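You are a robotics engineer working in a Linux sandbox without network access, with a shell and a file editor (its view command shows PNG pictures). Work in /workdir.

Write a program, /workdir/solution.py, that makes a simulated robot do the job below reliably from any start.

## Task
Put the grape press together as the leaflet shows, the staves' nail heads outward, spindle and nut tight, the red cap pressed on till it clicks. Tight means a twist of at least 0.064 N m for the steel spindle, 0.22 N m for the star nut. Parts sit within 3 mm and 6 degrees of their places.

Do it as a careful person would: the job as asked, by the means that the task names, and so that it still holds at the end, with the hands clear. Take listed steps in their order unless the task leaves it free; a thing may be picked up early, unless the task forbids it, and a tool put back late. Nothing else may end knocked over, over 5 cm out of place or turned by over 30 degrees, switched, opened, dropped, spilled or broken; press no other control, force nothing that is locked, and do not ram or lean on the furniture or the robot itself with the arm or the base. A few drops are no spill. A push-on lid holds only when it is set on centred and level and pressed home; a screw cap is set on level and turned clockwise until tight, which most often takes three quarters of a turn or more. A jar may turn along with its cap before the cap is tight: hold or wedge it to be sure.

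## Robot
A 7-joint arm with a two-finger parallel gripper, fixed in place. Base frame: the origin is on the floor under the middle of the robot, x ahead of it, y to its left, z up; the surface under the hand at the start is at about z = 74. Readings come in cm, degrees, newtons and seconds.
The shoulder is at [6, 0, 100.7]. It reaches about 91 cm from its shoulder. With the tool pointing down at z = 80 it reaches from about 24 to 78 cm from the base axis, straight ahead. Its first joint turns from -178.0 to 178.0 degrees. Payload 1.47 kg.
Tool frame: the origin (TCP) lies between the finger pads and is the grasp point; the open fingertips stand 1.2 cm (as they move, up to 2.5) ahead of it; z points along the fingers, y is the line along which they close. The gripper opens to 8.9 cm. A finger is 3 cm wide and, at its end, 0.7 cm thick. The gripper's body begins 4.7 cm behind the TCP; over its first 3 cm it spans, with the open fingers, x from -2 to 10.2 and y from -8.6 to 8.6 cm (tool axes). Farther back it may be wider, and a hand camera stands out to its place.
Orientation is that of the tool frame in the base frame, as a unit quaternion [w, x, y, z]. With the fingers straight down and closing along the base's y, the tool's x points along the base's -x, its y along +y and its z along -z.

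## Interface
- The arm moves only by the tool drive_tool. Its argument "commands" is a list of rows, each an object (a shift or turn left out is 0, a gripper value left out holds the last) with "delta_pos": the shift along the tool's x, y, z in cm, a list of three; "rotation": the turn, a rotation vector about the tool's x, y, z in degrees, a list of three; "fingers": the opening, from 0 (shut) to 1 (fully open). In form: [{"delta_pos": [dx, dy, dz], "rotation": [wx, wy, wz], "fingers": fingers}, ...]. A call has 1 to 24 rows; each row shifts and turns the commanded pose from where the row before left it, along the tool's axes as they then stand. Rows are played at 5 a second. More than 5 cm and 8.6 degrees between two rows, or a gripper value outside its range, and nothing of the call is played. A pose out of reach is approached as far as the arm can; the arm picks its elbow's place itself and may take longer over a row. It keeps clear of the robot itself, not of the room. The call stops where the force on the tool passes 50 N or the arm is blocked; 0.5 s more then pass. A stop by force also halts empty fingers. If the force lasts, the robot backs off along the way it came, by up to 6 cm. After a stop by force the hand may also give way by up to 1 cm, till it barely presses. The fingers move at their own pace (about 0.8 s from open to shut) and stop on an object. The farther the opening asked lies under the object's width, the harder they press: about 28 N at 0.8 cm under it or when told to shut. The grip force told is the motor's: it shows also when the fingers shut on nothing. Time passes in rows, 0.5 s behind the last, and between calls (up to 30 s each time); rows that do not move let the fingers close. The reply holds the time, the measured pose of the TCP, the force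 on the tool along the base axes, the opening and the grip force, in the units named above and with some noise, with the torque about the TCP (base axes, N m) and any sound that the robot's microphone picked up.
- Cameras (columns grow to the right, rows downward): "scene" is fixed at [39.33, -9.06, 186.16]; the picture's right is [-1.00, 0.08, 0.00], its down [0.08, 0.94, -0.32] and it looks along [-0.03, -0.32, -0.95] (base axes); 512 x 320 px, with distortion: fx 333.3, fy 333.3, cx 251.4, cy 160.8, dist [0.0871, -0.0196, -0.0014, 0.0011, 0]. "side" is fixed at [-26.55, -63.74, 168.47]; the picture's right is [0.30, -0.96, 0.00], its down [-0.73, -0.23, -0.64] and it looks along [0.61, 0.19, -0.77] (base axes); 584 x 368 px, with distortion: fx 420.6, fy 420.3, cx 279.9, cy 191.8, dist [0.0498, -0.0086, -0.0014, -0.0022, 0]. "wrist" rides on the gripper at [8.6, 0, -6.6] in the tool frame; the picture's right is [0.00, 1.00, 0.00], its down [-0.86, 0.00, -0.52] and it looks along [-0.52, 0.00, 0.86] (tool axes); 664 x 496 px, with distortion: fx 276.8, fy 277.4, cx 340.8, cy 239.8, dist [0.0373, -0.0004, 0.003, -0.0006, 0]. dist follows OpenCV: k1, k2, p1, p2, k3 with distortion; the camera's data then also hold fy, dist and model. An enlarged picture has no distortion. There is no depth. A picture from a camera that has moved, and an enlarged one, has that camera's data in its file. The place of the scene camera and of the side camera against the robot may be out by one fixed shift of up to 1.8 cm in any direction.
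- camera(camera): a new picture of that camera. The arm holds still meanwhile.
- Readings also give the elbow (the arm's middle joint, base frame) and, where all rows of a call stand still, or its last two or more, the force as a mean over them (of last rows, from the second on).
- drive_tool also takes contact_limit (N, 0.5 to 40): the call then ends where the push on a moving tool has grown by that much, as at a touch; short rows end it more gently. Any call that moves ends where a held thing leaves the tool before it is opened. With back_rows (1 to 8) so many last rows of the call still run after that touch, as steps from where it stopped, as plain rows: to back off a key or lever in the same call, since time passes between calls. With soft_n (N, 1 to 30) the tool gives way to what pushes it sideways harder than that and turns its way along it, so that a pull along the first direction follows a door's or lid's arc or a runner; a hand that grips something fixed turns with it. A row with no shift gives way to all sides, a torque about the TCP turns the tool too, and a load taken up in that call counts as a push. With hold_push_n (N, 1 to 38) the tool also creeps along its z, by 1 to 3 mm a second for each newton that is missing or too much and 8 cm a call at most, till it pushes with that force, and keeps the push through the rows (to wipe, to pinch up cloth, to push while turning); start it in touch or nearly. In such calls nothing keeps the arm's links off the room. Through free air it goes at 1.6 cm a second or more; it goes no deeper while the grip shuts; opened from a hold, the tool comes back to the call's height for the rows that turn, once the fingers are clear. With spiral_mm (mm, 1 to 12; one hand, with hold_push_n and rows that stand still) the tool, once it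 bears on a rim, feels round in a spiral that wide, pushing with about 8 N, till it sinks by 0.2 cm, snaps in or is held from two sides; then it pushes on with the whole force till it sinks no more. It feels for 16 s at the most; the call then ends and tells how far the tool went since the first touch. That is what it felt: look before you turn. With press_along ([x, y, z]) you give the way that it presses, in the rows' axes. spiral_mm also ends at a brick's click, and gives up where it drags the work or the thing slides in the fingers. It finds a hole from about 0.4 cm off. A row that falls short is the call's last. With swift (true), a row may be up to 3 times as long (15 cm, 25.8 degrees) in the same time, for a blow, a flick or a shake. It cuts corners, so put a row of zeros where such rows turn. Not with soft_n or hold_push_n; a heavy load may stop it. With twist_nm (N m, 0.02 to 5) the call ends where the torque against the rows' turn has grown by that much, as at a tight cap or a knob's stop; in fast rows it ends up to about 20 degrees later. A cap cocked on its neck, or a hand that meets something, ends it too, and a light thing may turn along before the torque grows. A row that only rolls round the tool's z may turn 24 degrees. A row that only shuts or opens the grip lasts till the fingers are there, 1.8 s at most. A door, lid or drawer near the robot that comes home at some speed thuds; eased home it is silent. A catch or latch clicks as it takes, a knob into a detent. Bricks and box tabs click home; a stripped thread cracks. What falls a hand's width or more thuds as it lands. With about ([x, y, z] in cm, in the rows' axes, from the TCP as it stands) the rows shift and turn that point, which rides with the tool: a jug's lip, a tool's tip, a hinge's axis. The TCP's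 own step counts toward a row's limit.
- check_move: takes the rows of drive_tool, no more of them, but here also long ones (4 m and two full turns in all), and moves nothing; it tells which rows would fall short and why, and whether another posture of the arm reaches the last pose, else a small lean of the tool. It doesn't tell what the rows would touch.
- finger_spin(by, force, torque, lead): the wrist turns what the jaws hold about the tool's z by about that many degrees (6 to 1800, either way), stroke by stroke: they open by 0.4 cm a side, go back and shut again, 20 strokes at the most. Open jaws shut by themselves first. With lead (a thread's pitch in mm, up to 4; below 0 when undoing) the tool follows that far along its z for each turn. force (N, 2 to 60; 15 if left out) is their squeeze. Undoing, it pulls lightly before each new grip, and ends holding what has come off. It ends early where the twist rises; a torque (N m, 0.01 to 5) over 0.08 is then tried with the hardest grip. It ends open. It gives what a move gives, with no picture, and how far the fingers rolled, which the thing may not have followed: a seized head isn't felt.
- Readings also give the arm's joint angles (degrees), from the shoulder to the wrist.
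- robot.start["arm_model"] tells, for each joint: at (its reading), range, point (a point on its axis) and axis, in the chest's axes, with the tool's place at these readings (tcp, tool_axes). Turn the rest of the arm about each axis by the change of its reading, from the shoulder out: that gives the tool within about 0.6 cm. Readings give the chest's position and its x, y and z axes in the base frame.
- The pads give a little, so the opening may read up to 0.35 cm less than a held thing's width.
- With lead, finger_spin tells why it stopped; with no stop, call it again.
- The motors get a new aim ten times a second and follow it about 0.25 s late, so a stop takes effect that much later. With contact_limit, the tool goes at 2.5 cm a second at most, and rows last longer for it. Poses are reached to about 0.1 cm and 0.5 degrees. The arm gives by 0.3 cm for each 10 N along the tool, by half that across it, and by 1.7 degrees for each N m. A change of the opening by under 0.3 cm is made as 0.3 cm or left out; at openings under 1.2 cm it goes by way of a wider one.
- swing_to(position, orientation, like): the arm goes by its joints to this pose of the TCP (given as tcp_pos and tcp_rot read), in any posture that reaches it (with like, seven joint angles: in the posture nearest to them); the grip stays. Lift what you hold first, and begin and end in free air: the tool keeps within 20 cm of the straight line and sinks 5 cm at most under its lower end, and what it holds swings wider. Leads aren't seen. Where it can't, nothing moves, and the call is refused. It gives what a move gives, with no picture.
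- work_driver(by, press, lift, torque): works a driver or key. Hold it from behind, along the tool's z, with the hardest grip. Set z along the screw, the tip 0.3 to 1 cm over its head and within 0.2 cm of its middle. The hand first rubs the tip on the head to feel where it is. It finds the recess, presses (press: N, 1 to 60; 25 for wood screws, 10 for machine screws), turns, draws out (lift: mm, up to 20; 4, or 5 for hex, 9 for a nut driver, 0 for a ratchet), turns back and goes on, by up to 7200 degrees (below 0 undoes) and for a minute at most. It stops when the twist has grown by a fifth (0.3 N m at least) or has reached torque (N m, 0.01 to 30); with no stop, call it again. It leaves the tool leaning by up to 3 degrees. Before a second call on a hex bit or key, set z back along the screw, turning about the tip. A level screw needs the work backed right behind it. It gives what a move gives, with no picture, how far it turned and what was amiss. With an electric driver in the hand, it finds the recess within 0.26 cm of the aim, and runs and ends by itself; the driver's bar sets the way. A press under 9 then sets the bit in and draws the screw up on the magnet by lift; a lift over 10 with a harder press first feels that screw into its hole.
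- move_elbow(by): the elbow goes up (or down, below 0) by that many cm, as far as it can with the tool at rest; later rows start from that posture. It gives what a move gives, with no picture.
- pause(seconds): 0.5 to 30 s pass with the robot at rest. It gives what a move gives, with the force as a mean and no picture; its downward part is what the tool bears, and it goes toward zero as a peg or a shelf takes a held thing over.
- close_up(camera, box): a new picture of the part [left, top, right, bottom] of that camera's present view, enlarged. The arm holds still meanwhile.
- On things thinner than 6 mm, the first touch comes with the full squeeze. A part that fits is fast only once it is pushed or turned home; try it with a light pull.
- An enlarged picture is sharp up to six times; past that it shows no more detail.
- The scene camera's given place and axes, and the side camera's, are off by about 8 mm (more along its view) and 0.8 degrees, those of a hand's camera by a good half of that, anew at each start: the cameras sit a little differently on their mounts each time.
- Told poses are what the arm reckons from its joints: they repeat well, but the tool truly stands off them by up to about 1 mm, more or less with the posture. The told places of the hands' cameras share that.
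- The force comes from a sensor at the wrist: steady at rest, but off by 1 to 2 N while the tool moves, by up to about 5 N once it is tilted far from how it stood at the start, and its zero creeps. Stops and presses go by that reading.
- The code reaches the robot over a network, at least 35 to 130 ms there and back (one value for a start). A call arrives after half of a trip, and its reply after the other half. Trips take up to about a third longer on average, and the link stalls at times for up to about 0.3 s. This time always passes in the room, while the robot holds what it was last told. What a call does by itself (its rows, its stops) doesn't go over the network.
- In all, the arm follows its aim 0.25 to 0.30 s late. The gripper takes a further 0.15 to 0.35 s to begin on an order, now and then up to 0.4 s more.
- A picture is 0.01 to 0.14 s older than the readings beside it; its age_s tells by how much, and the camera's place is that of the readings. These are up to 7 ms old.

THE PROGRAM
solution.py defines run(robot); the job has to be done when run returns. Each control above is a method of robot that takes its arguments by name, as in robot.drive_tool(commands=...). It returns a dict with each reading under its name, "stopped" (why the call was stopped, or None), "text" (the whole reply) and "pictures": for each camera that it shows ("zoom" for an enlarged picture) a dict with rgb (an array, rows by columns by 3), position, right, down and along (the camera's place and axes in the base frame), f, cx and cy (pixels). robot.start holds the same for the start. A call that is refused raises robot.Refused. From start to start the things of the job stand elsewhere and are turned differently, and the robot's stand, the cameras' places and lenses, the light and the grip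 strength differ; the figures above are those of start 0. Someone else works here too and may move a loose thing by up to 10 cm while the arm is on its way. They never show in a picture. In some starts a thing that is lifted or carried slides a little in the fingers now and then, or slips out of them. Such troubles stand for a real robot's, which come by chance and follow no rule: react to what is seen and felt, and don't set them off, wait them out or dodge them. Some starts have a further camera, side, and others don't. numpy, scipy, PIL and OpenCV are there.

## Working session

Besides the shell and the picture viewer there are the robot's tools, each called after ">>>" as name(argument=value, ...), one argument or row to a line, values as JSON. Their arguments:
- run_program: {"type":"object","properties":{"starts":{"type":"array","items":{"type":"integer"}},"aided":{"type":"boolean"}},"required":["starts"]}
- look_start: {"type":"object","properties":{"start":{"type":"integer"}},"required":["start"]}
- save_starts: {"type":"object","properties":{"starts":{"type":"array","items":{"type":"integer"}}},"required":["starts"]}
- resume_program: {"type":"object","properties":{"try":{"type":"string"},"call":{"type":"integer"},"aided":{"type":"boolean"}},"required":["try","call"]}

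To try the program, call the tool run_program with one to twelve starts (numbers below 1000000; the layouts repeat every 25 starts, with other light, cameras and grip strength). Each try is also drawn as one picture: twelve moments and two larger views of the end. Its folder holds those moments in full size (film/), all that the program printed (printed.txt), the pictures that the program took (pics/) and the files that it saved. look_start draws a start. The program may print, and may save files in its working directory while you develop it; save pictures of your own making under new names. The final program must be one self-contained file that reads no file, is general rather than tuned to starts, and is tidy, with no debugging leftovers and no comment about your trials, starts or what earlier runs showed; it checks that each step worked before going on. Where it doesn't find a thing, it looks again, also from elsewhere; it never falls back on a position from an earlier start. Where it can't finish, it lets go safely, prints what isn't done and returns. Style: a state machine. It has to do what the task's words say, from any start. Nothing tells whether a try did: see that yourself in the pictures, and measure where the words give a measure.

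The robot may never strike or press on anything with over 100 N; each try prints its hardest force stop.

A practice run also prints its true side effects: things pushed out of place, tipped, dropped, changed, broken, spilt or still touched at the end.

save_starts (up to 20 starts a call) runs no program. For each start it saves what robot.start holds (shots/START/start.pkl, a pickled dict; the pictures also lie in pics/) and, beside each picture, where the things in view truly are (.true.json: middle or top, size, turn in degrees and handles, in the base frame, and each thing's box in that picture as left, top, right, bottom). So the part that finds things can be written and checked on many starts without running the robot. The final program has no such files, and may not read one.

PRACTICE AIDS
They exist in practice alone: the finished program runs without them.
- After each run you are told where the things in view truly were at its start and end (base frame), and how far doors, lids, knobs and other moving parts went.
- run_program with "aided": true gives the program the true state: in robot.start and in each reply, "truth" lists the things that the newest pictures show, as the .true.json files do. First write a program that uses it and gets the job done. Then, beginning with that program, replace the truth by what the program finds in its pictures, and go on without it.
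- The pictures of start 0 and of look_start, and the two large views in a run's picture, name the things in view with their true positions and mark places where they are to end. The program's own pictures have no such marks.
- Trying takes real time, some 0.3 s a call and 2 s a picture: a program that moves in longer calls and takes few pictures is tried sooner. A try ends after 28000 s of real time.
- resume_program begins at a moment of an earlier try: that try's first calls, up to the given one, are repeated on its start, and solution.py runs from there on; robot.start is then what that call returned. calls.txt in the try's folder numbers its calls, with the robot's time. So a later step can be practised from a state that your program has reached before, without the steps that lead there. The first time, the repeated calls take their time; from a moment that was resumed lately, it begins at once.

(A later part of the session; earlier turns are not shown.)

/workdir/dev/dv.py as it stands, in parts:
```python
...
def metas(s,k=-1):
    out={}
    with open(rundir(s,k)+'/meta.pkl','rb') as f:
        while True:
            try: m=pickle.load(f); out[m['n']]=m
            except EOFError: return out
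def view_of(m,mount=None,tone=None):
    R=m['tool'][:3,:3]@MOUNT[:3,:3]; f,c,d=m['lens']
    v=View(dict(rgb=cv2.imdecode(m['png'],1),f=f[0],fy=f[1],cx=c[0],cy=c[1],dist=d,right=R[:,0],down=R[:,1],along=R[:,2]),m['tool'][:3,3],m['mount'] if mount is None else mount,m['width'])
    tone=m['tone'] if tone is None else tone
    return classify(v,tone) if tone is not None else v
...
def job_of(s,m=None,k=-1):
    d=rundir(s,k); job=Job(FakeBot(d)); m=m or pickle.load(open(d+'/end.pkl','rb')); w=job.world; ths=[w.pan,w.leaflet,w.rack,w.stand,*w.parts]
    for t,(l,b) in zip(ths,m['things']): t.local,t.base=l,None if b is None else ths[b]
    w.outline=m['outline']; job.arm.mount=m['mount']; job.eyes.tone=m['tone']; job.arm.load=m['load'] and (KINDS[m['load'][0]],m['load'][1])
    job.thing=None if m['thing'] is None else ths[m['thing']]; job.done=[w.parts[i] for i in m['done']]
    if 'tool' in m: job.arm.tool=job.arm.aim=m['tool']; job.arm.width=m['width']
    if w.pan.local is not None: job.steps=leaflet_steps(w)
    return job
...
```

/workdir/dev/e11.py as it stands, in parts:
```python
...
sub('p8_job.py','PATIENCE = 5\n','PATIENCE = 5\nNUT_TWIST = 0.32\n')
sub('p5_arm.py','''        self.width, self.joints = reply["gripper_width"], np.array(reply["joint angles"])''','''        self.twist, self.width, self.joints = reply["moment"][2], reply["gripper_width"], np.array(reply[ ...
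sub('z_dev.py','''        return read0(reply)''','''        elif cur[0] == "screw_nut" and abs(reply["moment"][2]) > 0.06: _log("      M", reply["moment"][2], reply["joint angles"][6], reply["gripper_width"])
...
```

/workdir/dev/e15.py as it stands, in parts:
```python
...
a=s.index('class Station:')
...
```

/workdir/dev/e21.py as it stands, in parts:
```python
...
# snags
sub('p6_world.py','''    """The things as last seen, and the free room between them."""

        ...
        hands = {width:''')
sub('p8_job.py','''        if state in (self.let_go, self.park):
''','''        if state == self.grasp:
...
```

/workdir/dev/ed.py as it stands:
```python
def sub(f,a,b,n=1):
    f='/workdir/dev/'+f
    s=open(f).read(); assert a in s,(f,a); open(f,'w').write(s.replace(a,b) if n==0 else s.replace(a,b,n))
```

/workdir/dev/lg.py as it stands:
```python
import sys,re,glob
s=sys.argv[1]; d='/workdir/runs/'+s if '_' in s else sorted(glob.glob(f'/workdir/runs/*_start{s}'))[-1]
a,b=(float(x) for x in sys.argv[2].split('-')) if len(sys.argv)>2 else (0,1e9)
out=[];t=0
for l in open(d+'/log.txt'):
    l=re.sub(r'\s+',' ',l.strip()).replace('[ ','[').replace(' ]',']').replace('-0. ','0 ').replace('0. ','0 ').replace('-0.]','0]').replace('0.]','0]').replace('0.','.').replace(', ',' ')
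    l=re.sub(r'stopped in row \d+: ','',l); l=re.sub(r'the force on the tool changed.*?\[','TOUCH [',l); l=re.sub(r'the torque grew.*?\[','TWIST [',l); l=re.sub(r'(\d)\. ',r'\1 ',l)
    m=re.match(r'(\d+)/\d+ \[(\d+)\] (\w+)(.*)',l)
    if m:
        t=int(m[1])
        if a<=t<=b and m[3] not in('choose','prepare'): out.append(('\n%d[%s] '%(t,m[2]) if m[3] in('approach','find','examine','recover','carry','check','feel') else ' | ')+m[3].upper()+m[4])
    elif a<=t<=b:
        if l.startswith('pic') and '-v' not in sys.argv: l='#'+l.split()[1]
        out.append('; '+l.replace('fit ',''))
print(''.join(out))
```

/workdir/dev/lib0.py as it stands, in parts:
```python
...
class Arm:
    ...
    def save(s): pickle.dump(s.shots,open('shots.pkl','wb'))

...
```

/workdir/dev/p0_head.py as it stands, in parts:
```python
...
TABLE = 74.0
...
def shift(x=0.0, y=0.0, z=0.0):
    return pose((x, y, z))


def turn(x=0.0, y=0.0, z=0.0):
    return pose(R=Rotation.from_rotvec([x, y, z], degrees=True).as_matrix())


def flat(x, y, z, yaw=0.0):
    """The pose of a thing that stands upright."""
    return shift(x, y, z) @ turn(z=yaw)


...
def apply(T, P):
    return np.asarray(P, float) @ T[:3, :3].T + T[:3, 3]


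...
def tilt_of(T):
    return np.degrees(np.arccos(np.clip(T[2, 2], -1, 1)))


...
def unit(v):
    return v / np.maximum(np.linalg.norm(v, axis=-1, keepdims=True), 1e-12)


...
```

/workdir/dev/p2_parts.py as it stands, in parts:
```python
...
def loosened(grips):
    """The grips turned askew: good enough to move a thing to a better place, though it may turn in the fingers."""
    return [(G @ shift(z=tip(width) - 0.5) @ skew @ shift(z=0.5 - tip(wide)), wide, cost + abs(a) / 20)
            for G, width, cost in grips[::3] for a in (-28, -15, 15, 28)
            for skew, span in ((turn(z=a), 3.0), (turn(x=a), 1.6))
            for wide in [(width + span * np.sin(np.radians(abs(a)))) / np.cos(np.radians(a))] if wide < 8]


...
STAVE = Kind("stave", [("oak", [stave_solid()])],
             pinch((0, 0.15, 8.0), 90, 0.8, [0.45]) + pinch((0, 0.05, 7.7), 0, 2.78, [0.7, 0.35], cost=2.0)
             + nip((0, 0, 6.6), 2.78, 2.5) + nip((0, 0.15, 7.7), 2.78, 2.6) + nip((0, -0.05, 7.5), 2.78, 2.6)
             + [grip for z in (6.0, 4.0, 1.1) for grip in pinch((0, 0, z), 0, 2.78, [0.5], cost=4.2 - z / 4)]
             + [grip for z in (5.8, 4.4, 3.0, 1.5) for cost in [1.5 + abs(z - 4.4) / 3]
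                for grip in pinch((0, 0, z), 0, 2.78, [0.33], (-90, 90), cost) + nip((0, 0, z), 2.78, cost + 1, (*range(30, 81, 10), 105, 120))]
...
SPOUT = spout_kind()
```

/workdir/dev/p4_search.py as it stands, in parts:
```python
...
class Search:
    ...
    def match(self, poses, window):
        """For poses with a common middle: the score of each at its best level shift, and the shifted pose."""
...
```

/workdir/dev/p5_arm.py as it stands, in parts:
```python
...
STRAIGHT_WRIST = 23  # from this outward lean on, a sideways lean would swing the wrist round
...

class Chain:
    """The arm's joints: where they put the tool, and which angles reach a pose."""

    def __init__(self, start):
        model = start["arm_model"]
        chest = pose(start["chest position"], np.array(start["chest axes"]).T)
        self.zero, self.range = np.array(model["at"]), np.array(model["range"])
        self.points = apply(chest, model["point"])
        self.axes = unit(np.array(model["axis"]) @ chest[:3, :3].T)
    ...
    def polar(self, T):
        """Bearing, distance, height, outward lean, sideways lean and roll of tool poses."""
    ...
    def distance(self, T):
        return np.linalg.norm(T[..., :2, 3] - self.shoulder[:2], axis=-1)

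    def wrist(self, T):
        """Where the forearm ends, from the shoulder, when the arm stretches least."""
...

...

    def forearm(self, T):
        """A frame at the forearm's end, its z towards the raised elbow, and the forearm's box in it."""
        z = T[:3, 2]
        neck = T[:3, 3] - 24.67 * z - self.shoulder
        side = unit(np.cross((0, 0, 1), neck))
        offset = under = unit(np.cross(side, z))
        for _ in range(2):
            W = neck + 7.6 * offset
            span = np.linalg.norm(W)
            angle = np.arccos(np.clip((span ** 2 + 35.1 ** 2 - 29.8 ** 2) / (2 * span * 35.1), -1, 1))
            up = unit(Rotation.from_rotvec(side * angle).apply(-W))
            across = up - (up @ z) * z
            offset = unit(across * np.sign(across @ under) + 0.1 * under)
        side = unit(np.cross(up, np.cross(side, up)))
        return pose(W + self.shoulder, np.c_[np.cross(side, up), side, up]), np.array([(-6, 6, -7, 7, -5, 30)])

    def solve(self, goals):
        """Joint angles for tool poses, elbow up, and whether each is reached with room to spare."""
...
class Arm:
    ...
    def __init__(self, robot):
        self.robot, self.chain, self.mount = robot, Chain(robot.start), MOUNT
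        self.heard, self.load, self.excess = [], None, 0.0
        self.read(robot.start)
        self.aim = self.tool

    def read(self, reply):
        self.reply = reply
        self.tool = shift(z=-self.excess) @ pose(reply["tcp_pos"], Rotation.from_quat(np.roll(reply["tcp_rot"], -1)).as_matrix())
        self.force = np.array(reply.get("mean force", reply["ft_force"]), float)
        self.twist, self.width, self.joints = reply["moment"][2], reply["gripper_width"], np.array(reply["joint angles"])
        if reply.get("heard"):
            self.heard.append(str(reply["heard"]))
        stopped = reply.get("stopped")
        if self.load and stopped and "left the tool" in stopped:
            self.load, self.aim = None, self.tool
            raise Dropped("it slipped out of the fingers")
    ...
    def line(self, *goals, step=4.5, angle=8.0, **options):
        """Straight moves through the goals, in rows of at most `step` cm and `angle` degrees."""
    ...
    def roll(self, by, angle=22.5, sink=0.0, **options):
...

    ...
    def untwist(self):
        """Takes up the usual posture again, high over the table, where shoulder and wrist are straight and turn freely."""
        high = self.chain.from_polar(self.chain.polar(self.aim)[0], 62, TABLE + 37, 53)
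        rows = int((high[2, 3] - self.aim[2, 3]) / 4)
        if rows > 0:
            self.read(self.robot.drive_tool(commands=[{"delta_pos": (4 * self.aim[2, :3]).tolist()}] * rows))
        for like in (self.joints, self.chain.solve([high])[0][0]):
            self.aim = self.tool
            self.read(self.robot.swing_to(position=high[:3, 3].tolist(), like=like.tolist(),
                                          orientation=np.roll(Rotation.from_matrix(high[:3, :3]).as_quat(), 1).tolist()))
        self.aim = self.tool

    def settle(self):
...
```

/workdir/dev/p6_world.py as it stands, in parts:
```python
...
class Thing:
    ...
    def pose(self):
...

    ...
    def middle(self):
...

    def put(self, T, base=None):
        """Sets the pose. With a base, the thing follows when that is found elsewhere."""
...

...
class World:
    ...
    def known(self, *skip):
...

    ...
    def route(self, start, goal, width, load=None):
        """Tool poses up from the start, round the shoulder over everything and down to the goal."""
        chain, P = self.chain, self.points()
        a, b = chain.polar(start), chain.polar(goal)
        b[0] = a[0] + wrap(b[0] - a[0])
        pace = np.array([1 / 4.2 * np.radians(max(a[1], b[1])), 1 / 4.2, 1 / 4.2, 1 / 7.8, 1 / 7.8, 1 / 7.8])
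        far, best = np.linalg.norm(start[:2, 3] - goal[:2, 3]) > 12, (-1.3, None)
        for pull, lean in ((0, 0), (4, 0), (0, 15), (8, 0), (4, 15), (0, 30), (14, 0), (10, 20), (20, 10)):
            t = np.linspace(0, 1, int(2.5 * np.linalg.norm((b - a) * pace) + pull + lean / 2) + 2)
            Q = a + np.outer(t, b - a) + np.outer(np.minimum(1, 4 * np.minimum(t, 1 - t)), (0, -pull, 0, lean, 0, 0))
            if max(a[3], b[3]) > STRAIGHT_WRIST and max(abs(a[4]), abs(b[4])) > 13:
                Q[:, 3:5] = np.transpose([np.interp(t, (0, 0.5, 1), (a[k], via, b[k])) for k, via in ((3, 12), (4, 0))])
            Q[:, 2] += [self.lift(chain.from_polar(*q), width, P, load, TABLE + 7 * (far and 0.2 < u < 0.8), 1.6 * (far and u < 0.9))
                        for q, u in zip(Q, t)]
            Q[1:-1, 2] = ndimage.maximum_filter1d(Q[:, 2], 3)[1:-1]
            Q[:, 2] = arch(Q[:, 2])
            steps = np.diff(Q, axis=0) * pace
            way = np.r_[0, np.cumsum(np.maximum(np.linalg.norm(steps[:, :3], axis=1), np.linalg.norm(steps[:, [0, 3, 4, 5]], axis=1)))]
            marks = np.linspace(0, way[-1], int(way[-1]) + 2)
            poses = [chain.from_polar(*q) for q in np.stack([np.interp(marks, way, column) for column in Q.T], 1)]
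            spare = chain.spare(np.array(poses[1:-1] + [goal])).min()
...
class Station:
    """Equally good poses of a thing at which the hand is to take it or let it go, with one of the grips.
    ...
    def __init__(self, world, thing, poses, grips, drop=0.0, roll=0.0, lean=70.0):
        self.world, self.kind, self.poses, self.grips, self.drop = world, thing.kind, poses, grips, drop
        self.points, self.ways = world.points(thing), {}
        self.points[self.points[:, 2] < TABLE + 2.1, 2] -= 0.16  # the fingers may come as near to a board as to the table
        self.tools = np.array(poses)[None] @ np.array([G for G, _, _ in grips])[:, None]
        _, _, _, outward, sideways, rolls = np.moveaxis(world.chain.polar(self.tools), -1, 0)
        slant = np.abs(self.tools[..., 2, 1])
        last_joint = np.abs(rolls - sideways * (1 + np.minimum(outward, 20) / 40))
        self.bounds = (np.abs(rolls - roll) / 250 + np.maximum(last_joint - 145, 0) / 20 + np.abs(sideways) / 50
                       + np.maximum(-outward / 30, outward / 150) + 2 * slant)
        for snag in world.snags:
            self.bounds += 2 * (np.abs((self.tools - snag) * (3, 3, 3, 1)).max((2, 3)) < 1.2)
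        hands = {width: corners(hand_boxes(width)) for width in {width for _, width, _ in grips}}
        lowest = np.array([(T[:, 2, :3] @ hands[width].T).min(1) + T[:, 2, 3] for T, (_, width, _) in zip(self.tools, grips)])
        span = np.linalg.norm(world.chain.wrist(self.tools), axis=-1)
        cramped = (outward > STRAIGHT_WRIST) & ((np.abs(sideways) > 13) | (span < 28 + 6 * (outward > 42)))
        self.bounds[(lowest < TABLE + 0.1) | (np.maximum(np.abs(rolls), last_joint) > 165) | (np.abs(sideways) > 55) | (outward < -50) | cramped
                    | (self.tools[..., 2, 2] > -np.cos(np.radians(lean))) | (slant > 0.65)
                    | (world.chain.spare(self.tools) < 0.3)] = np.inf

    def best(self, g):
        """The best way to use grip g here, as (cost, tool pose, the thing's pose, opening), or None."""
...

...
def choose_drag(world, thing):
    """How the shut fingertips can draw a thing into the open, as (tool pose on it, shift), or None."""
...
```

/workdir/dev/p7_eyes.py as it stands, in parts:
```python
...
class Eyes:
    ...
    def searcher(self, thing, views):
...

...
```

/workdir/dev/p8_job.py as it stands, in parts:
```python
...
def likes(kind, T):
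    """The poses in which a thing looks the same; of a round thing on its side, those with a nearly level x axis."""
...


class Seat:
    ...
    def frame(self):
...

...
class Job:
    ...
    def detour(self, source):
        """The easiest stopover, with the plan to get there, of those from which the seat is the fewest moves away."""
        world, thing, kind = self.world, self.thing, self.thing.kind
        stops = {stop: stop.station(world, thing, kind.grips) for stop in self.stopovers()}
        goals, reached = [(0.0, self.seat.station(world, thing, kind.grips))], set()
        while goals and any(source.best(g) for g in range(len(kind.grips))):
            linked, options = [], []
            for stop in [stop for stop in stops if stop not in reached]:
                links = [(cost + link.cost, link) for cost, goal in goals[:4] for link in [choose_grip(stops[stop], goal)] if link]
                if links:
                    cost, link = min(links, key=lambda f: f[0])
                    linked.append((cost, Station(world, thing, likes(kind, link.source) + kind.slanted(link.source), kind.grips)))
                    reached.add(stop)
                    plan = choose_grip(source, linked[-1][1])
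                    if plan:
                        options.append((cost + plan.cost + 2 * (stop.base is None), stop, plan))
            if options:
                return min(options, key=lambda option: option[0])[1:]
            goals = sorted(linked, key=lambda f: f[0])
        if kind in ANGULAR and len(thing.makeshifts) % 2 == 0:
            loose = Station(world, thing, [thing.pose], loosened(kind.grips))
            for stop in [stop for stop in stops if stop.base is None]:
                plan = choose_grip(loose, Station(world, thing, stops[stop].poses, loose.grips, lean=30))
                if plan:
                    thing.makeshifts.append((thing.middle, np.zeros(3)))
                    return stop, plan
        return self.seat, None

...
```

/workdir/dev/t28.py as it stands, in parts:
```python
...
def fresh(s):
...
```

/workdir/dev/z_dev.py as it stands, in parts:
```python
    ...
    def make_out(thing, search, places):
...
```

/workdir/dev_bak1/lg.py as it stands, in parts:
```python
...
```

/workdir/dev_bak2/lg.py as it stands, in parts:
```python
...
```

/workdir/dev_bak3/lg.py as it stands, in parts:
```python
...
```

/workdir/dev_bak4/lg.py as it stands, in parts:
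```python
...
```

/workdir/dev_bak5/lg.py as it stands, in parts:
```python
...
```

```bash
cd /workdir/dev; python lg.py 032_start150 880-1080 | cut -c1-520 | head -12; tail -60 ../runs/032_start154/log.txt | grep -v fit | cut -c1-200 | head -20; tail -22 ../runs/032_start154/calls.txt | cut -c1-260
```

```text
880[4] CHECK; #73; pan+ r.25 s.85 [-.01 0 0] [0 0 0]; cap r.50 s.96 [-.02 -.01 -.07] [0 -.2 0]
882[5] APPROACH cup w5.5 o7.2 take [-77 44 79 0 0 -7.] leave [-54 64 80 0 0 50] -> pan; #74; cup r.70 s.84 [-.04 -.03 0] [0 0 -.1] | GRASP
893[5] CARRY w 5.55 F [-.5 .7 -.5]; #75; cup r.25 s.81 [-.11 .02 .08] [.1 -.8 0]; pan+ r.25 s.77 [.05 -.02 -.01] [0 0 -.1] | LOWER; stop TOUCH [43.56 -51.73 79.9] F [-.8 .9 .5] M [-.14 -.12 .0] w 5.55 | RELEASE [-.01 0 .04] F [-.8 .9 .5]
904[5] CHECK; #76; pan+ r.25 s.66 [0 -.02 -.01] [0 0 0]; cup r.50 s.91 [.02 .05 .06] [-.7 .1 0]
907[6] EXAMINE; #77; #78; #79; out spout 1.18 [82.7 -34.2 75.3] [.37 .05 -.93] 1.11 [83.4 -34.8 76.2] [-.34 .05 -.94] | DRAG [82.69 -34.21 75.33] z [.29 -.23 .93]; TROUBLE there is no way to get at the spout
920[6] RECOVER
944[6] FIND; #80; #81; out spout; #82; #83; #84; #85; #86; spout r.70 s.37 [.06 .03 0] [0 0 .8]; spout r.70 s.41 [.53 -.55 0] [0 0 -1.4]; spout r.70 s.34 [.54 -.48 0] [0 0 -1.3]; spout r.70 s.41 [.02 -.02 0] [0 0 .7]; spout r.70 s.36 [-.06 -.19 0] [0 0 -.9]; spout r.70 s.22 [.16 -.32 0] [0 0 .6]; spout r.70 s.27 [.11 -.46 0] [0 0 -.1]; spout r.70 s.41 [-.1 -.49 0] [0 0 -2.4]; out spout .70 [49.3 -5.2 75.3] [0 0 1.] .69 [49.7 -5.2 87.8] [-.97 .16 .19]; #87; #88; out spout; TROUBLE the spout is not to be seen
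1014[6] RECOVER
1019[6] FIND; #89; #90; spout r.70 s.88 [-.09 .05 0] [0 0 -1.5]; spout r.70 s.72 [-.34 .14 0] [0 0 .4]; spout r.70 s.62 [-.05 -.04 0] [0 0 .1]; spout r.70 s.68 [-.14 -.03 0] [0 0 1.]; spout r.70 s.61 [-.1 -.13 0] [0 0 .9]; spout r.70 s.52 [-.21 .04 0] [0 0 0]; spout r.70 s.51 [.06 -.29 0] [0 0 .7]; spout r.70 s.51 [-.17 -.14 0] [0 0 -1.6]
1030[6] EXAMINE; #91; #92; #93; out spout 1.17 [82.7 -34.2 75.3] [.37 .02 -.93] 1.03 [83.1 -34.8 75.4] [.32 -.16 -.94] | DRAG [82.72 -34.18 75.29] z [.28 -.25 .93]; TROUBLE there is no way to get at the spout
1042[6] RECOVER
648/1099 [4] choose 
648/1099 [4] examine 
      pic 52 err [0. 0. 0.] q [ -5 -15 -10 152  -4  43 -44]
      pic 53 err [0. 0. 0.] q [-14 -15   2 152   1  43  36]
      pic 54 err [0. 0. 0.] q [-24 -12  12 148   3  43 114]
      out cap 1.32 [40.3 -8.4 75.1] [ 0.77 -0.63  0.  ] 1.12 [40.4 -8.4 75.2] [-0.28  0.94  0.17]
660/1199 [4] choose 
660/1199 [4] prepare 
660/1273 [4] approach cap w2.2 o3.0 take [-14.  35.  77.   0.   0. -65.] leave [-17.  56.  77.   0.  -0.  -7.] -> table90
      pic 55 err [0. 0. 0.] q [ -6  -9  -8 151  -2  38 -64]
694/1292 [4] grasp 
699/1296 [4] carry w 2.2 F [-0.7 -0.2  0.4]
      pic 56 err [0. 0. 0.] q [ -8  31 -10 105   8  44 -12]
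705/1304 [4] lower 
      stop stopped in row 11: the force on the tool changed by as much as was asked; the commanded pose now lies on the r  [ 60.11 -16.03  77.05] F [-0.9, 0.0, 1.4] M [0.03, -0.1, -0.01] w 2.2
708/1308 [4] release [-0.07  0.   -0.07] F [-0.9  0.   1.4]
710/1309 [4] check 
711/1310 [4] choose 
711/1310 [4] examine 
      pic 57 err [0. 0. 0.] q [-14  22  -5 106   2  52 -47]
355 743.7 s drive_tool
356 744.6 s move_elbow
357 745.4 s drive_tool
358 745.5 s camera
359 746.6 s drive_tool
360 747.5 s move_elbow
361 749.4 s drive_tool
362 750.6 s drive_tool
363 752.0 s drive_tool
364 758.2 s drive_tool
365 763.3 s drive_tool
366 764.4 s move_elbow
367 765.6 s drive_tool
368 771.9 s drive_tool
369 775.2 s drive_tool
370 776.4 s drive_tool
371 778.6 s drive_tool
372 783.8 s drive_tool
373 785.0 s move_elbow
374 787.2 s swing_to
375 789.7 s swing_to
376 791.8 s drive_tool
```

```bash
cd /workdir/dev; python - <<'E'
from dv import *
for r in ('032_start150','031_start125'):
    M=metas(r); print(r,[(n,m['state']) for n,m in M.items() if m['thing']==13][:8])
E
```

```text
032_start150 [(77, 'examine'), (78, 'examine'), (79, 'examine'), (80, 'find'), (81, 'find'), (82, 'find'), (83, 'find'), (84, 'find')]
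031_start125 [(290, 'examine'), (291, 'examine'), (292, 'examine'), (293, 'find'), (294, 'find'), (295, 'find'), (296, 'find'), (297, 'find')]
```

```bash
cd /workdir/dev; W=420 H=330 python sh.py 032_start150:77,78,79; cat > t44.py <<'E'
from t28 import *
r='032_start150'; M=metas(r); j=job_of(r,M[79]); th=j.world.parts[9]; V=[view_of(M[n]) for n in (77,78,79)]
th.put(j.eyes.make_out(th,j.eyes.searcher(th,V),[th.middle])); w=j.world; c=w.chain
f=fresh(0); print(f.world.parts[9].middle, f.world.parts[9].pose[:3,:3], f.world.chain.shoulder, f.world.chain.distance(f.world.parts[9].pose))
print(th.middle, th.pose[:3,:3], c.shoulder, c.distance(th.pose))
for ww in (w,f.world):
    t=ww.parts[9]; S=Station(ww,t,[t.pose],SPOUT.grips); ok=[g for g in range(len(SPOUT.grips)) if S.best(g)]
    print(np.isfinite(S.bounds).sum(),len(ok),[(SPOUT.grips[g][1],ww.chain.polar(S.best(g)[1])[3:].round().tolist()) for g in ok][:12])
print([(t.kind.name,t.middle.round()) for t in w.known() if np.linalg.norm(t.middle-th.middle)<25 and t.kind is not STAVE])
E
python t44.py; grep -h "approach spout" ../runs/02[3-9]_start{0,25,50,75,100}/log.txt 2>/dev/null
```

```text
[ 82.744 -34.469  75.378] [[ 0.66   0.698  0.276]
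 [-0.644  0.716 -0.27 ]
 [-0.386  0.     0.922]] [  5.99   0.01 100.71] 82.93905802461586
[ 82.685 -34.213  75.332] [[ 0.651  0.7    0.294]
 [-0.663  0.713 -0.227]
 [-0.368 -0.047  0.929]] [  6.01   0.01 100.7 ] 82.7645349139743
0 0 []
6 0 []
[('rack', array([ 64., -21.,  75.])), ('spout', array([ 83., -34.,  75.]))]
1073/1489 [19] approach spout w3.0~ o4.6 take [-24.  82.  78.  40.   2.  16.] leave [-5. 62. 78. 40. -1. 20.] -> table22
1129/1568 [19] approach spout w2.5 o4.1 take [-5. 65. 78. -3.  1. 16.] leave [ -5.  64.  78.   0.  -3. -95.] -> table22
1181/1619 [19] approach spout w2.5 o4.1 take [ -4.  64.  77.   2. -23. -94.] leave [-51.  63.  83.  -0.   0.  83.] -> pan
```

View /workdir/tmp/m.png

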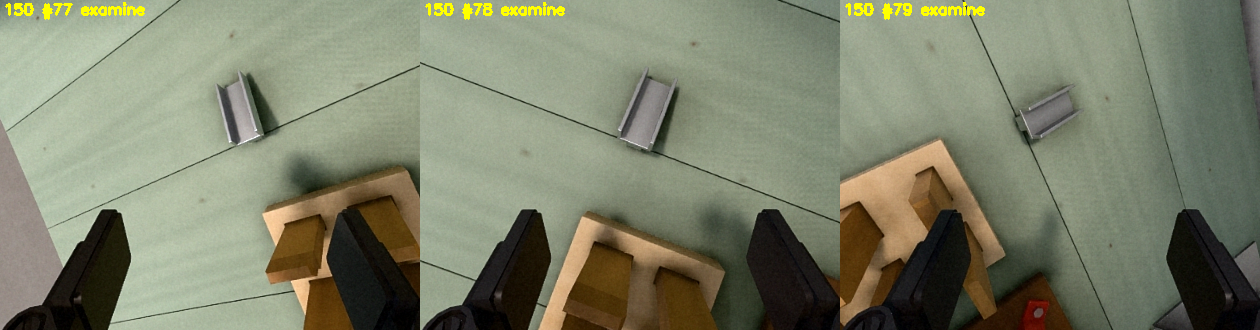

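```bash
cd /workdir/dev; cat > t44.py <<'E'
from t28 import *
r='031_start125'; M=metas(r); j=job_of(r,M[292]); th=j.world.parts[9]; V=[view_of(M[n]) for n in (290,291,292)]
th.put(j.eyes.make_out(th,j.eyes.searcher(th,V),[th.middle])); w=j.world; c=w.chain
print(th.middle, th.pose[:3,:3], c.shoulder, c.distance(th.pose))
for G in (SPOUT.grips,loosened(SPOUT.grips)):
    S=Station(w,th,[th.pose],G); ok=[g for g in range(len(G)) if S.best(g)]
    print(np.isfinite(S.bounds).sum(),len(ok),[(round(G[g][1],1),c.polar(S.best(g)[1])[3:].round().tolist()) for g in ok][:12])
print([(t.kind.name,t.middle.round()) for t in w.known() if np.linalg.norm(t.middle-th.middle)<35 and t.kind is not STAVE])
E
python t44.py
cat > t45.py <<'E'
from dv import *
import re
rows=[]
for d in sorted(glob.glob('/workdir/runs/032_start*')):
    r=d.split('/')[-1]; M=metas(r); c=job_of(r).arm.chain
    for l in open(d+'/log.txt'):
        m=re.match(r'\s+pic (\d+) err .* q \[(.*)\]',l)
        if m:
            T=M[int(m[1])]['tool']; F,_=c.forearm(T)
            rows.append([*c.polar(T),np.linalg.norm(c.wrist(T)),tilt_of(F),*map(float,m[2].split())])
R=np.array(rows); np.save('../tmp/q.npy',R)
sel=R[(np.abs(R[:,4])>9)|(R[:,3]>35)]; sel=sel[np.argsort(sel[:,3])]
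print(len(R),len(sel)); print('dist h out side roll span fore | q3 q5 q6 q7')
for x in sel[::max(len(sel)//70,1)]: print(x[1:8].round().astype(int),x[[10,12,13,14]].astype(int))
E
python t45.py
```

```text
[ 82.818 -34.269  75.385] [[ 0.65   0.71   0.272]
 [-0.655  0.705 -0.274]
 [-0.386 -0.     0.922]] [  5.99   0.01 100.71] 82.93340574841855
0 0 []
7 1 [(np.float64(3.0), [40.0, 2.0, 16.0])]
[('pan', array([ 52., -42.,  77.])), ('rack', array([ 64., -21.,  75.])), ('spindle', array([ 55., -40.,  88.])), ('drain grid', array([ 55., -40.,  82.])), ('pressing board', array([ 53., -38.,  85.])), ('pressing board', array([ 56., -42.,  85.])), ('hoop', array([ 55., -40.,  89.])), ('thrust plate', array([ 55., -40.,  91.])), ('star nut', array([ 55., -40.,  93.])), ('spout', array([ 83., -34.,  75.]))]
1776 115
dist h out side roll span fore | q3 q5 q6 q7
[  51   80  -45   46 -141   64   75] [  27   12  117 -146]
[ 52  83 -32 -15 -24  59  74] [ 14 -19  97 -12]
[  44   79  -31   52 -121   52   53] [  19   24   89 -147]
[  57   81  -28   50 -119   64   79] [  18   24  107 -132]
[  56   81  -25   51 -125   62   72] [  28   18   97 -138]
[  42   83  -22   31 -109   46   57] [  25   16   73 -128]
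[ 61  82 -17 -36 -65  63  79] [ -7 -25  92 -50]
[ 52  84 -15 -17 -47  53  66] [  7 -19  73 -31]
[ 63  83 -14 -30 -53  63  81] [ 10 -34  92 -35]
[ 56  82 -12  39  74  55  65] [-14  43  84  42]
[  43   83  -11   49 -103   43   51] [  13   37   74 -143]
[ 49  82  -4  45 -95  46  53] [  18   37   65 -134]
[65 83 -4 27 82 60 74] [-13  37  76  59]
[62 84 -3 22 82 57 71] [-5 27 68 62]
[  54   89   -3   10 -108   50   69] [   6    8   61 -115]
[41 79 -3 30 85 36 45] [ 0 38 50 43]
[ 41  82  -3 -50  93  39  46] [ 15 -52  72 150]
[ 63  80  -2 -30 -87  58  68] [ -4 -29  66 -63]
[ 65  83  -2 -29 -85  59  73] [  2 -32  71 -62]
[ 62  99  -1 -40 -88  60  88] [ 21 -50  95 -64]
[ 61  89  -1 -10  96  56  75] [-25   4  64  95]
[ 60  99  -1 -40 -88  58  85] [ 17 -46  91 -64]
[61 99 -1 40 88 59 86] [10 32 85 70]
[ 63  88  -1  10 -95  57  76] [ 21  -3  64 -95]
[50 79 -1 30 88 44 51] [-20  47  58  44]
[ 60  83  -1 -25 -87  54  65] [ 10 -35  64 -59]
[ 60  83  -1 -23 -88  54  66] [ 23 -40  66 -59]
[ 63  88  -1   9 -95  57  75] [ 21  -4  64 -95]
[58 81  0 23 -1 52 61] [  0  28  55 -25]
[ 60  80   0  23 -91  54  62] [   6   23   55 -112]
[ 64  84   0 -30 -89  58  71] [ 13 -41  72 -61]
[ 62  99   0 -40 -90  59  86] [ 22 -50  93 -64]
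[ 60  84   0 -23 -90  54  66] [  6 -30  61 -66]
[ 58  88   0  10 -89  51  69] [ 32  -6  56 -87]
[64 79  0 30 90 58 67] [-6 38 66 62]
[63 99  0 30 90 60 90] [14 22 82 78]
[ 58  82   0 -50  81  53  59] [-26 -33  66 115]
[ 55  81   0  10 -88  48  57] [  -3   16   46 -103]
[59 99  1 30 92 56 85] [-32  44  86  66]
[ 55  99   2 -30 -93  52  80] [ 21 -36  78 -68]
[  58   84    2  -23 -108   51   63] [  3 -31  56 -82]
[43 83  2 30 93 37 50] [ 3 39 50 52]
[54 79  2 40 93 48 53] [ 2 45 60 49]
[ 71  89   3  10 107  64  92] [ -4  13  78 101]
[ 56  80   4 -40 -95  50  55] [ -8 -43  58 -54]
[61 83  5 50 95 54 62] [-11  59  76  50]
[ 50  83   5 -50 -96  44  51] [ 24 -63  75 -38]
[ 61  88   6 -29  10  53  69] [ -7 -30  59  35]
[ 69  84   8 -15  62  58  72] [-13  -8  53  71]
[ 72  84  13  20 149  60  75] [-16  40  59 124]
[ 64  83  15  38 111  53  61] [17 40 49 73]
[  39   84   15  -17 -131   26   46] [ 23 -38  24 -93]
[ 41  82  16 -48  72  32  41] [ 28 -69  63 146]
[ 41  82  17 -47  61  31  41] [ 29 -71  62 138]
[ 77  89  18 -10  27  63  85] [-9 -4 56 32]
[ 65  84  18 -31  61  51  61] [-14 -40  42  99]
[ 59  79  19  46 -68  48  50] [  13   60   50 -128]
[ 70  83  20  10 -27  55  64] [ 10   9  32 -38]
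[ 60  83  21  17 -40  44  52] [  9  36  24 -74]
[ 60  84  24 -10  37  43  52] [-16 -18  16  56]
[ 65  84  35 -11  17  45  50] [-24 -17   2  39]
[61 91 35 -6 10 41 53] [ -8 -27   7  34]
[58 91 35  4 -7 38 51] [ 24   4   3 -12]
[ 66  84  35   7 -10  45  49] [ 10  30   2 -40]
[67 84 35 -6 10 46 50] [-15  -4   1  18]
[62 84 35 -6  9 42 46] [-20  -2  -4  16]
[ 59 102  35  -6  10  42  70] [ -6 -16  22  24]
[ 61 102  35  -6  10  44  70] [ -3 -16  23  24]
[ 60  90  35   7 -10  40  53] [  8  32   6 -39]
[59 91 36 -6 10 39 52] [-10 -32   5  39]
[ 60 102  36   6 -10  43  70] [  4  16  23 -23]
[ 61 102  36  -6   9  43  70] [ -4 -14  23  21]
[ 58 102  36   4  -6  41  69] [ 26  12  22 -16]
[62 91 36 -4  7 42 53] [-10 -14   5  20]
[57 84 36 -5  7 37 42] [-23 -13  -8  23]
[68 84 36  6 -9 48 51] [  5  29   4 -37]
[62 91 36  5 -8 42 55] [ 15  12   6 -21]
[ 62 102  36   5  -8  44  70] [ 13  10  22 -17]
[61 91 36 -5  9 41 53] [-10 -21   6  28]
[52 91 36  2 -4 32 47] [ -3  27   0 -27]
[ 54 102  36  -4   5  37  68] [ -1 -11  20  15]
[68 84 36 -4  7 48 51] [-9 -4  2 13]
[55 91 36 -1  3 35 49] [ -2 -13   0  14]
[72 84 36 -2  4 52 55] [-7  6  7  0]
[66 84 36 -2  2 45 47] [-5  1 -1  3]
[79 84 36  4 -6 59 66] [ -7  23  19 -23]
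[ 62 102  36  -5   7  44  70] [ -7 -11  22  17]
[ 61 102  36  -2   4  43  69] [-16  -4  21   8]
[61 91 36 -2  4 41 53] [-15   4   4   3]
[ 62 102  36  -3   5  44  70] [-18  -3  21   8]
[62 91 36 -3  4 41 53] [-14   3   4   3]
[70 84 36 -1  2 49 52] [ -8  20   4 -13]
[ 52 102  36   3  -4  35  68] [-3  6 19 -9]
[53 91 36 -3  5 33 49] [ -3 -30   1  32]
[ 55 102  36  -2   3  38  68] [ 0 -5 19  7]
[ 81  88  38  13 -19  60  71] [ 19   4  22 -29]
[59 80 40  0  1 38 32] [ -2  -1 -20   2]
[ 61  82  40 -13  18  40  44] [-45 -25 -13  55]
[52 82 46  7 -8 30 24] [ 30  -2 -34 -16]
[56 82 47  5 -6 33 26] [ 11  -8 -34  -4]
[ 52  82  49  11 -12  30  21] [ 38  -6 -39 -22]
[59 80 50  0  0 36 24] [ 11   6 -40  -9]
[56 82 52 -4  4 34 22] [-18   0 -42  12]
[ 54  81  54 -13  13  32  18] [-28  15 -46  18]
[63 81 55 -7  8 40 28] [-19   5 -39  14]
[ 56  81  56  10 -11  34  18] [ 17 -14 -50 -11]
[ 57  81  59 -11  10  35  17] [-24  13 -52  17]
[61 79 60  7 -6 39 20] [ 21  -5 -51 -17]
[64 83 60  2 -1 40 27] [ 13   2 -45 -10]
[54 81 60  0  0 32 12] [  4   1 -61  -2]
[50 81 62  1  1 29  4] [ 13   1 -70  -7]
[57 83 70 -6  5 34 12] [-13   8 -69  10]
[59 83 70 -5  4 37 16] [-17   6 -66  12]
[58 83 70  2 -2 36 14] [ -7  -4 -68   6]
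[57 83 70  1 -1 35 12] [-23  -3 -72  17]
```

```bash
cd /workdir/dev; cat > e24.py <<'E'
from ed import sub
sub('p5_arm.py','''    def forearm(self, T):''','''    def bend(self, T):
        """About how far the wrist is bent down from straight at tool poses, with the elbow up."""
        W = self.wrist(T)
        span = np.linalg.norm(W, axis=-1)
        slope = np.degrees(np.arccos(-W[..., 2] / span) - wrist_angle(span))
        return slope - 11 - self.polar(T)[..., 3]

    def forearm(self, T):''')
sub('p5_arm.py','''            span = np.linalg.norm(W)
            angle = np.arccos(np.clip((span ** 2 + 35.1 ** 2 - 29.8 ** 2) / (2 * span * 35.1), -1, 1))
            up = unit(Rotation.from_rotvec(side * angle).apply(-W))
''','''            up = unit(Rotation.from_rotvec(side * wrist_angle(np.linalg.norm(W))).apply(-W))
''')
sub('p5_arm.py','''class Chain:''','''def wrist_angle(span):
    """The angle, in radians, between the forearm and the line to the shoulder, when that line is so long."""
    return np.arccos(np.clip((span ** 2 + 35.1 ** 2 - 29.8 ** 2) / (2 * span * 35.1), -1, 1))


class Chain:''')
sub('p5_arm.py','''        for like in (self.joints, self.chain.solve([high])[0][0]):
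            self.aim = self.tool
            self.read(self.robot.swing_to(position=high[:3, 3].tolist(), like=like.tolist(),
                                          orientation=np.roll(Rotation.from_matrix(high[:3, :3]).as_quat(), 1).tolist()))
        self.aim = self.tool
''','''            self.aim = self.tool
        try:
            self.swing(high, self.joints)
        except self.robot.Refused:
            self.line(high)
        self.swing(high, self.chain.solve([high])[0][0])

    def swing(self, goal, like):
        quaternion = np.roll(Rotation.from_matrix(goal[:3, :3]).as_quat(), 1)
        self.read(self.robot.swing_to(position=goal[:3, 3].tolist(), orientation=quaternion.tolist(), like=like.tolist()))
        self.aim = self.tool
''')
sub('p6_world.py','''        cramped = (outward > STRAIGHT_WRIST) & ((np.abs(sideways) > 13) | (span < 28 + 6 * (outward > 42)))
''','''        askew = np.abs(sideways) > np.maximum(world.chain.bend(self.tools), 13)
        cramped = (outward > STRAIGHT_WRIST) & (askew | (span < 28 + 6 * (outward > 42)))
''')
sub('p6_world.py','''        for pull, lean in ((0, 0), (4, 0), (0, 15), (8, 0), (4, 15), (0, 30), (14, 0), (10, 20), (20, 10)):
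''','''        straightens = abs(a[5] - b[5]) > 100 and min(chain.bend(start), chain.bend(goal)) < 5
        for pull, lean in ((0, 0), (4, 0), (0, 15), (8, 0), (4, 15), (0, 30), (14, 0), (10, 20), (20, 10)):
''')
sub('p6_world.py','''            if max(a[3], b[3]) > STRAIGHT_WRIST and max(abs(a[4]), abs(b[4])) > 13:
                Q[:, 3:5] = np.transpose([np.interp(t, (0, 0.5, 1), (a[k], via, b[k])) for k, via in ((3, 12), (4, 0))])
''','''            if max(a[3], b[3]) > STRAIGHT_WRIST and (max(abs(a[4]), abs(b[4])) > 13 or straightens):
                Q[:, 3:5] = np.transpose([np.interp(t, (0, 0.5, 1), (a[k], via, b[k])) for k, via in ((3, 12), (4, 0))])
                Q[:, 5] = np.interp(t, (0.25, 0.75), (a[5], b[5]))
''')
sub('p8_job.py','loose.grips, lean=30))','loose.grips, lean=50))')
E
python e24.py; cat > t46.py <<'E'
from t28 import *
s=int(sys.argv[1]); name=sys.argv[2]; kind=globals()[name]; job=fresh(s); w=job.world; c=w.chain
step=[k for k,x in enumerate(job.steps) if x.kind is kind][0]
for seat in job.steps[:step]:
    th=min([t for t in w.parts if t.kind is seat.kind and t not in job.done],key=job.turn_of); th.put(shift(z=-seat.travel)@seat.frame@seat.places[0],seat.base); job.done.append(th)
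th=min([t for t in w.parts if t.kind is kind and t not in job.done],key=job.turn_of); b=float(sys.argv[3])
for t in w.parts:
    if t not in job.done and t is not th: t.put(None); t.failures=9
for r in eval(sys.argv[4]):
  for d in eval(sys.argv[5]):
    out=[]
    for yaw in range(0,eval(sys.argv[6]),15):
        th.makeshifts=[]; th.failures=0
        T=flat(*c.shoulder[:2],TABLE,b)@shift(d)@turn(z=yaw)@kind.rests[r]
        S=Station(w,th,likes(kind,T),kind.grips); n=sum(1 for g in np.nonzero(np.isfinite(S.bounds).any(1))[0] if S.best(g))
        if n: out.append(str(n)); continue
        L=loosened(kind.grips); S=Station(w,th,[T],L); n=sum(1 for g in np.nonzero(np.isfinite(S.bounds).any(1))[0] if S.best(g))
        if n: out.append('~%d'%n); continue
        th.put(T); out.append('D' if choose_drag(w,th) else 'XX')
    print(name,r,d,' '.join(out),flush=True)
E
(python t46.py 0 SPOUT -10 "(0,2,4)" "(80,83,86)" 360 > ../tmp/a.txt 2>&1 &  (python t46.py 0 BOARD -10 "(0,)" "(83,86,89)" 360; python t46.py 0 NUT -10 "(0,)" "(80,83,86)" 90; for k in CAP CUP PLATE GRID; do python t46.py 0 $k -10 "(0,)" "(80,83,86,88)" 1; done; python t46.py 0 HOOP -10 "(0,)" "(78,82,86)" 180 ) > ../tmp/b.txt 2>&1; wait); cat ../tmp/a.txt ../tmp/b.txt
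```

```text
SPOUT 0 80 35 42 32 14 ~22 ~21 ~21 ~38 ~32 22 48 67 50 67 46 20 ~31 ~37 ~21 ~21 ~22 16 32 42
SPOUT 0 83 24 27 10 ~12 ~10 ~8 ~15 ~14 ~10 2 16 34 30 34 16 1 ~10 ~14 ~15 ~8 ~10 ~12 10 27
SPOUT 0 86 14 11 ~4 D ~1 ~1 ~1 ~3 ~3 ~1 2 13 18 13 2 ~1 ~3 ~3 ~1 ~1 ~1 D ~4 11
SPOUT 2 80 2 ~4 ~5 10 24 32 18 21 22 14 ~7 2 4 7 15 30 40 42 45 45 28 15 10 4
SPOUT 2 83 ~3 ~2 ~1 ~2 10 16 13 12 10 ~2 ~5 ~4 2 5 12 12 14 11 15 17 11 4 6 2
SPOUT 2 86 D D D D D 4 7 4 D D ~1 ~2 ~3 2 6 4 ~2 2 7 1 D D D D
SPOUT 4 80 4 8 4 14 12 24 17 16 12 23 10 18 9 15 12 24 16 22 20 30 14 12 4 4
SPOUT 4 83 2 4 ~4 ~4 8 12 11 11 8 ~6 8 12 6 10 8 5 10 15 14 16 8 ~4 4 2
SPOUT 4 86 D D D D D D 5 4 D ~2 ~2 6 4 5 4 ~4 ~2 7 7 2 D D D D
BOARD 0 83 12 10 6 ~12 12 20 24 20 12 ~12 6 10 12 10 6 ~12 12 20 24 20 12 ~12 6 10
BOARD 0 86 9 4 ~2 ~8 ~9 8 18 8 ~9 ~8 ~2 4 9 4 ~2 ~8 ~9 8 18 8 ~9 ~8 ~2 4
BOARD 0 89 4 D D D ~3 ~2 7 ~2 ~3 D D D 4 D D D ~3 ~2 8 ~2 ~3 D D D
NUT 0 80 18 26 12 12 12 26
NUT 0 83 12 12 8 D 8 12
NUT 0 86 4 D D D D D
CAP 0 80 12
CAP 0 83 10
CAP 0 86 4
CAP 0 88 2
CUP 0 80 76
CUP 0 83 56
CUP 0 86 30
CUP 0 88 22
PLATE 0 80 4
PLATE 0 83 D
PLATE 0 86 D
PLATE 0 88 D
GRID 0 80 72
GRID 0 83 46
GRID 0 86 22
GRID 0 88 12
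HOOP 0 78 7 13 12 8 3 D D D 4 8 12 14
HOOP 0 82 3 5 4 2 D D D D D 2 4 6
HOOP 0 86 2 3 2 1 D D D D D 2 2 4
```

```bash
cd /workdir; ls; ls dev; wc -l dev/p*.py dev/z_dev.py; cat dev/build.sh
```

```text
__pycache__
dev
dev_bak1
dev_bak2
dev_bak3
dev_bak4
dev_bak5
pics
runs
shots
solution.py
start0
tmp
build.sh
cases.py
dv.py
e1.py
e10.py
e11.py
e12.py
e13.py
e14.py
e15.py
e16.py
e17.py
e18.py
e19.py
e2.py
e20.py
e21.py
e22.py
e23.py
e24.py
e3.py
e4.py
e5.py
e6.py
e7.py
e8.py
e9.py
ed.py
ev.py
ev2.py
lg.py
lib0.py
lib1.py
look.sh
m1.py
m2.py
m3.py
m4.py
m5.py
m6.py
m7.py
m8.py
m9.py
mont.py
p0_head.py
p1_mesh.py
p2_parts.py
p3_view.py
p4_search.py
p5_arm.py
p6_world.py
p7_eyes.py
p8_job.py
pv.py
sh.py
st.py
t1.py
t10.py
t11.py
t12.py
t13.py
t14.py
t15.py
t16.py
t17.py
t18.py
t19.py
t2.py
t20.py
t21.py
t22.py
t23.py
t24.py
t25.py
t26.py
t27.py
t28.py
t29.py
t3.py
t30.py
t31.py
t32.py
t33.py
t34.py
t35.py
t36.py
t37.py
t38.py
t39.py
t4.py
t40.py
t41.py
t42.py
t43.py
t44.py
t45.py
t46.py
t5.py
t6.py
t7.py
t8.py
t9.py
z_dev.py
    73 dev/p0_head.py
   112 dev/p1_mesh.py
   211 dev/p2_parts.py
   152 dev/p3_view.py
   307 dev/p4_search.py
   217 dev/p5_arm.py
   356 dev/p6_world.py
   162 dev/p7_eyes.py
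   723 dev/p8_job.py
    11 dev/pv.py
   108 dev/z_dev.py
  2432 total
#!/bin/bash
cd /workdir/dev
if [ "$1" = final ]; then cat p[0-9]_*.py > ../solution.py; else cat p[0-9]_*.py > ../solution.py; sed "s/__STOP__/${1:-None}/; s/__SCRIPT__/${2:-None}/" z_dev.py >> ../solution.py; fi
python -m py_compile ../solution.py && wc -l ../solution.py
```

```bash
cd /workdir/dev; cat t28.py
```

```text
from dv import *
import time
RUNS={s:(f'023_start{s}' if s!=4 else '022_start4') for s in range(12)}
def fresh(s):
    M=metas(RUNS[s]); n=min(k for k in M if M[k]['state'] not in('survey','calibrate','identify'))
    job=job_of(RUNS[s],M[n]); job.restart=job.choose; w=job.world
    if s==3: w.parts[4].put(next(m['things'][8][0] for m in M.values() if m['things'][8][0] is not None))
    if s in (2,6,11):
        ns=[n for n in M if M[n]['state']=='examine' and M[n]['thing']==13][-3:]; j=job_of(RUNS[s],M[ns[-1]]); th=j.world.parts[9]
        w.parts[9].put(j.eyes.make_out(th,j.eyes.searcher(th,[view_of(M[n]) for n in ns]),[th.middle]))
    return job
def dry(job,upto=99,verbose=False):
    w=job.world; c=w.chain; at=c.from_polar(job.bearing,40,112,31); out=[]
    while len(job.done)<min(upto,len(job.steps)):
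        t=time.time()
        for p in w.parts: p.doubtful=False
        try:
            st=job.choose()
            while st.__name__ not in('approach','find','let_go','drag'): st=st()
            if st.__name__!='approach': out.append(st.__name__.upper()+' '+job.thing.kind.name); break
            p,th,seat=job.plan,job.thing,job.seat
            hover=w.hover(p.take,p.opening); w.route(hover,shift(z=max(w.lift(p.take,p.opening,w.points()),2))@p.take,p.opening)
            r=w.route(at,hover,p.opening)
            if th is w.pan: out.append(f'SLIDE {np.linalg.norm((p.leave-p.take)[:2,3]):.1f}'); th.put(p.target); job.moves=0; at=p.leave; continue
            th.put(None); load=(th.kind,inv(p.grip))
            r=w.route(shift(z=2)@p.take,shift(z=max(w.lift(p.leave,p.width,w.points(),load),seat.mouth+2))@p.leave,p.width,load)
            th.put(shift(z=-seat.travel)@p.target,seat.base); at=shift(z=6)@p.leave
            a,b=c.polar(p.take).round().astype(int),c.polar(p.leave).round().astype(int)
            out.append(th.kind.name.split()[-1][:4]+('' if seat.base is w.pan else '>'+(seat.base.kind.name if seat.base else '%d'%tilt_of(p.target)))+('~' if p.loose else '')+(f'(w{p.width:.1f} {a[3]},{a[4]}|{b[3]},{b[4]})' if verbose or max(abs(np.r_[a[3:5],b[3:5]]))>3 else '')+(f'[{time.time()-t:.0f}s]' if time.time()-t>6 else ''))
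            if seat.base is w.pan: job.done.append(th); job.moves=0
            if job.moves>5: out.append('LOOP'); break
        except Trouble as e: out.append(f'TROUBLE {e} [{time.time()-t:.0f}s]'); break
    return out
if __name__=='__main__':
  for n in map(int,sys.argv[1:]):
    t=time.time(); job=fresh(n); print(n,round(float(job.world.chain.distance(job.world.pan.pose)),1),' '.join(dry(job)).replace('stav stav stav stav stav','5st'),round(time.time()-t),flush=True)
```

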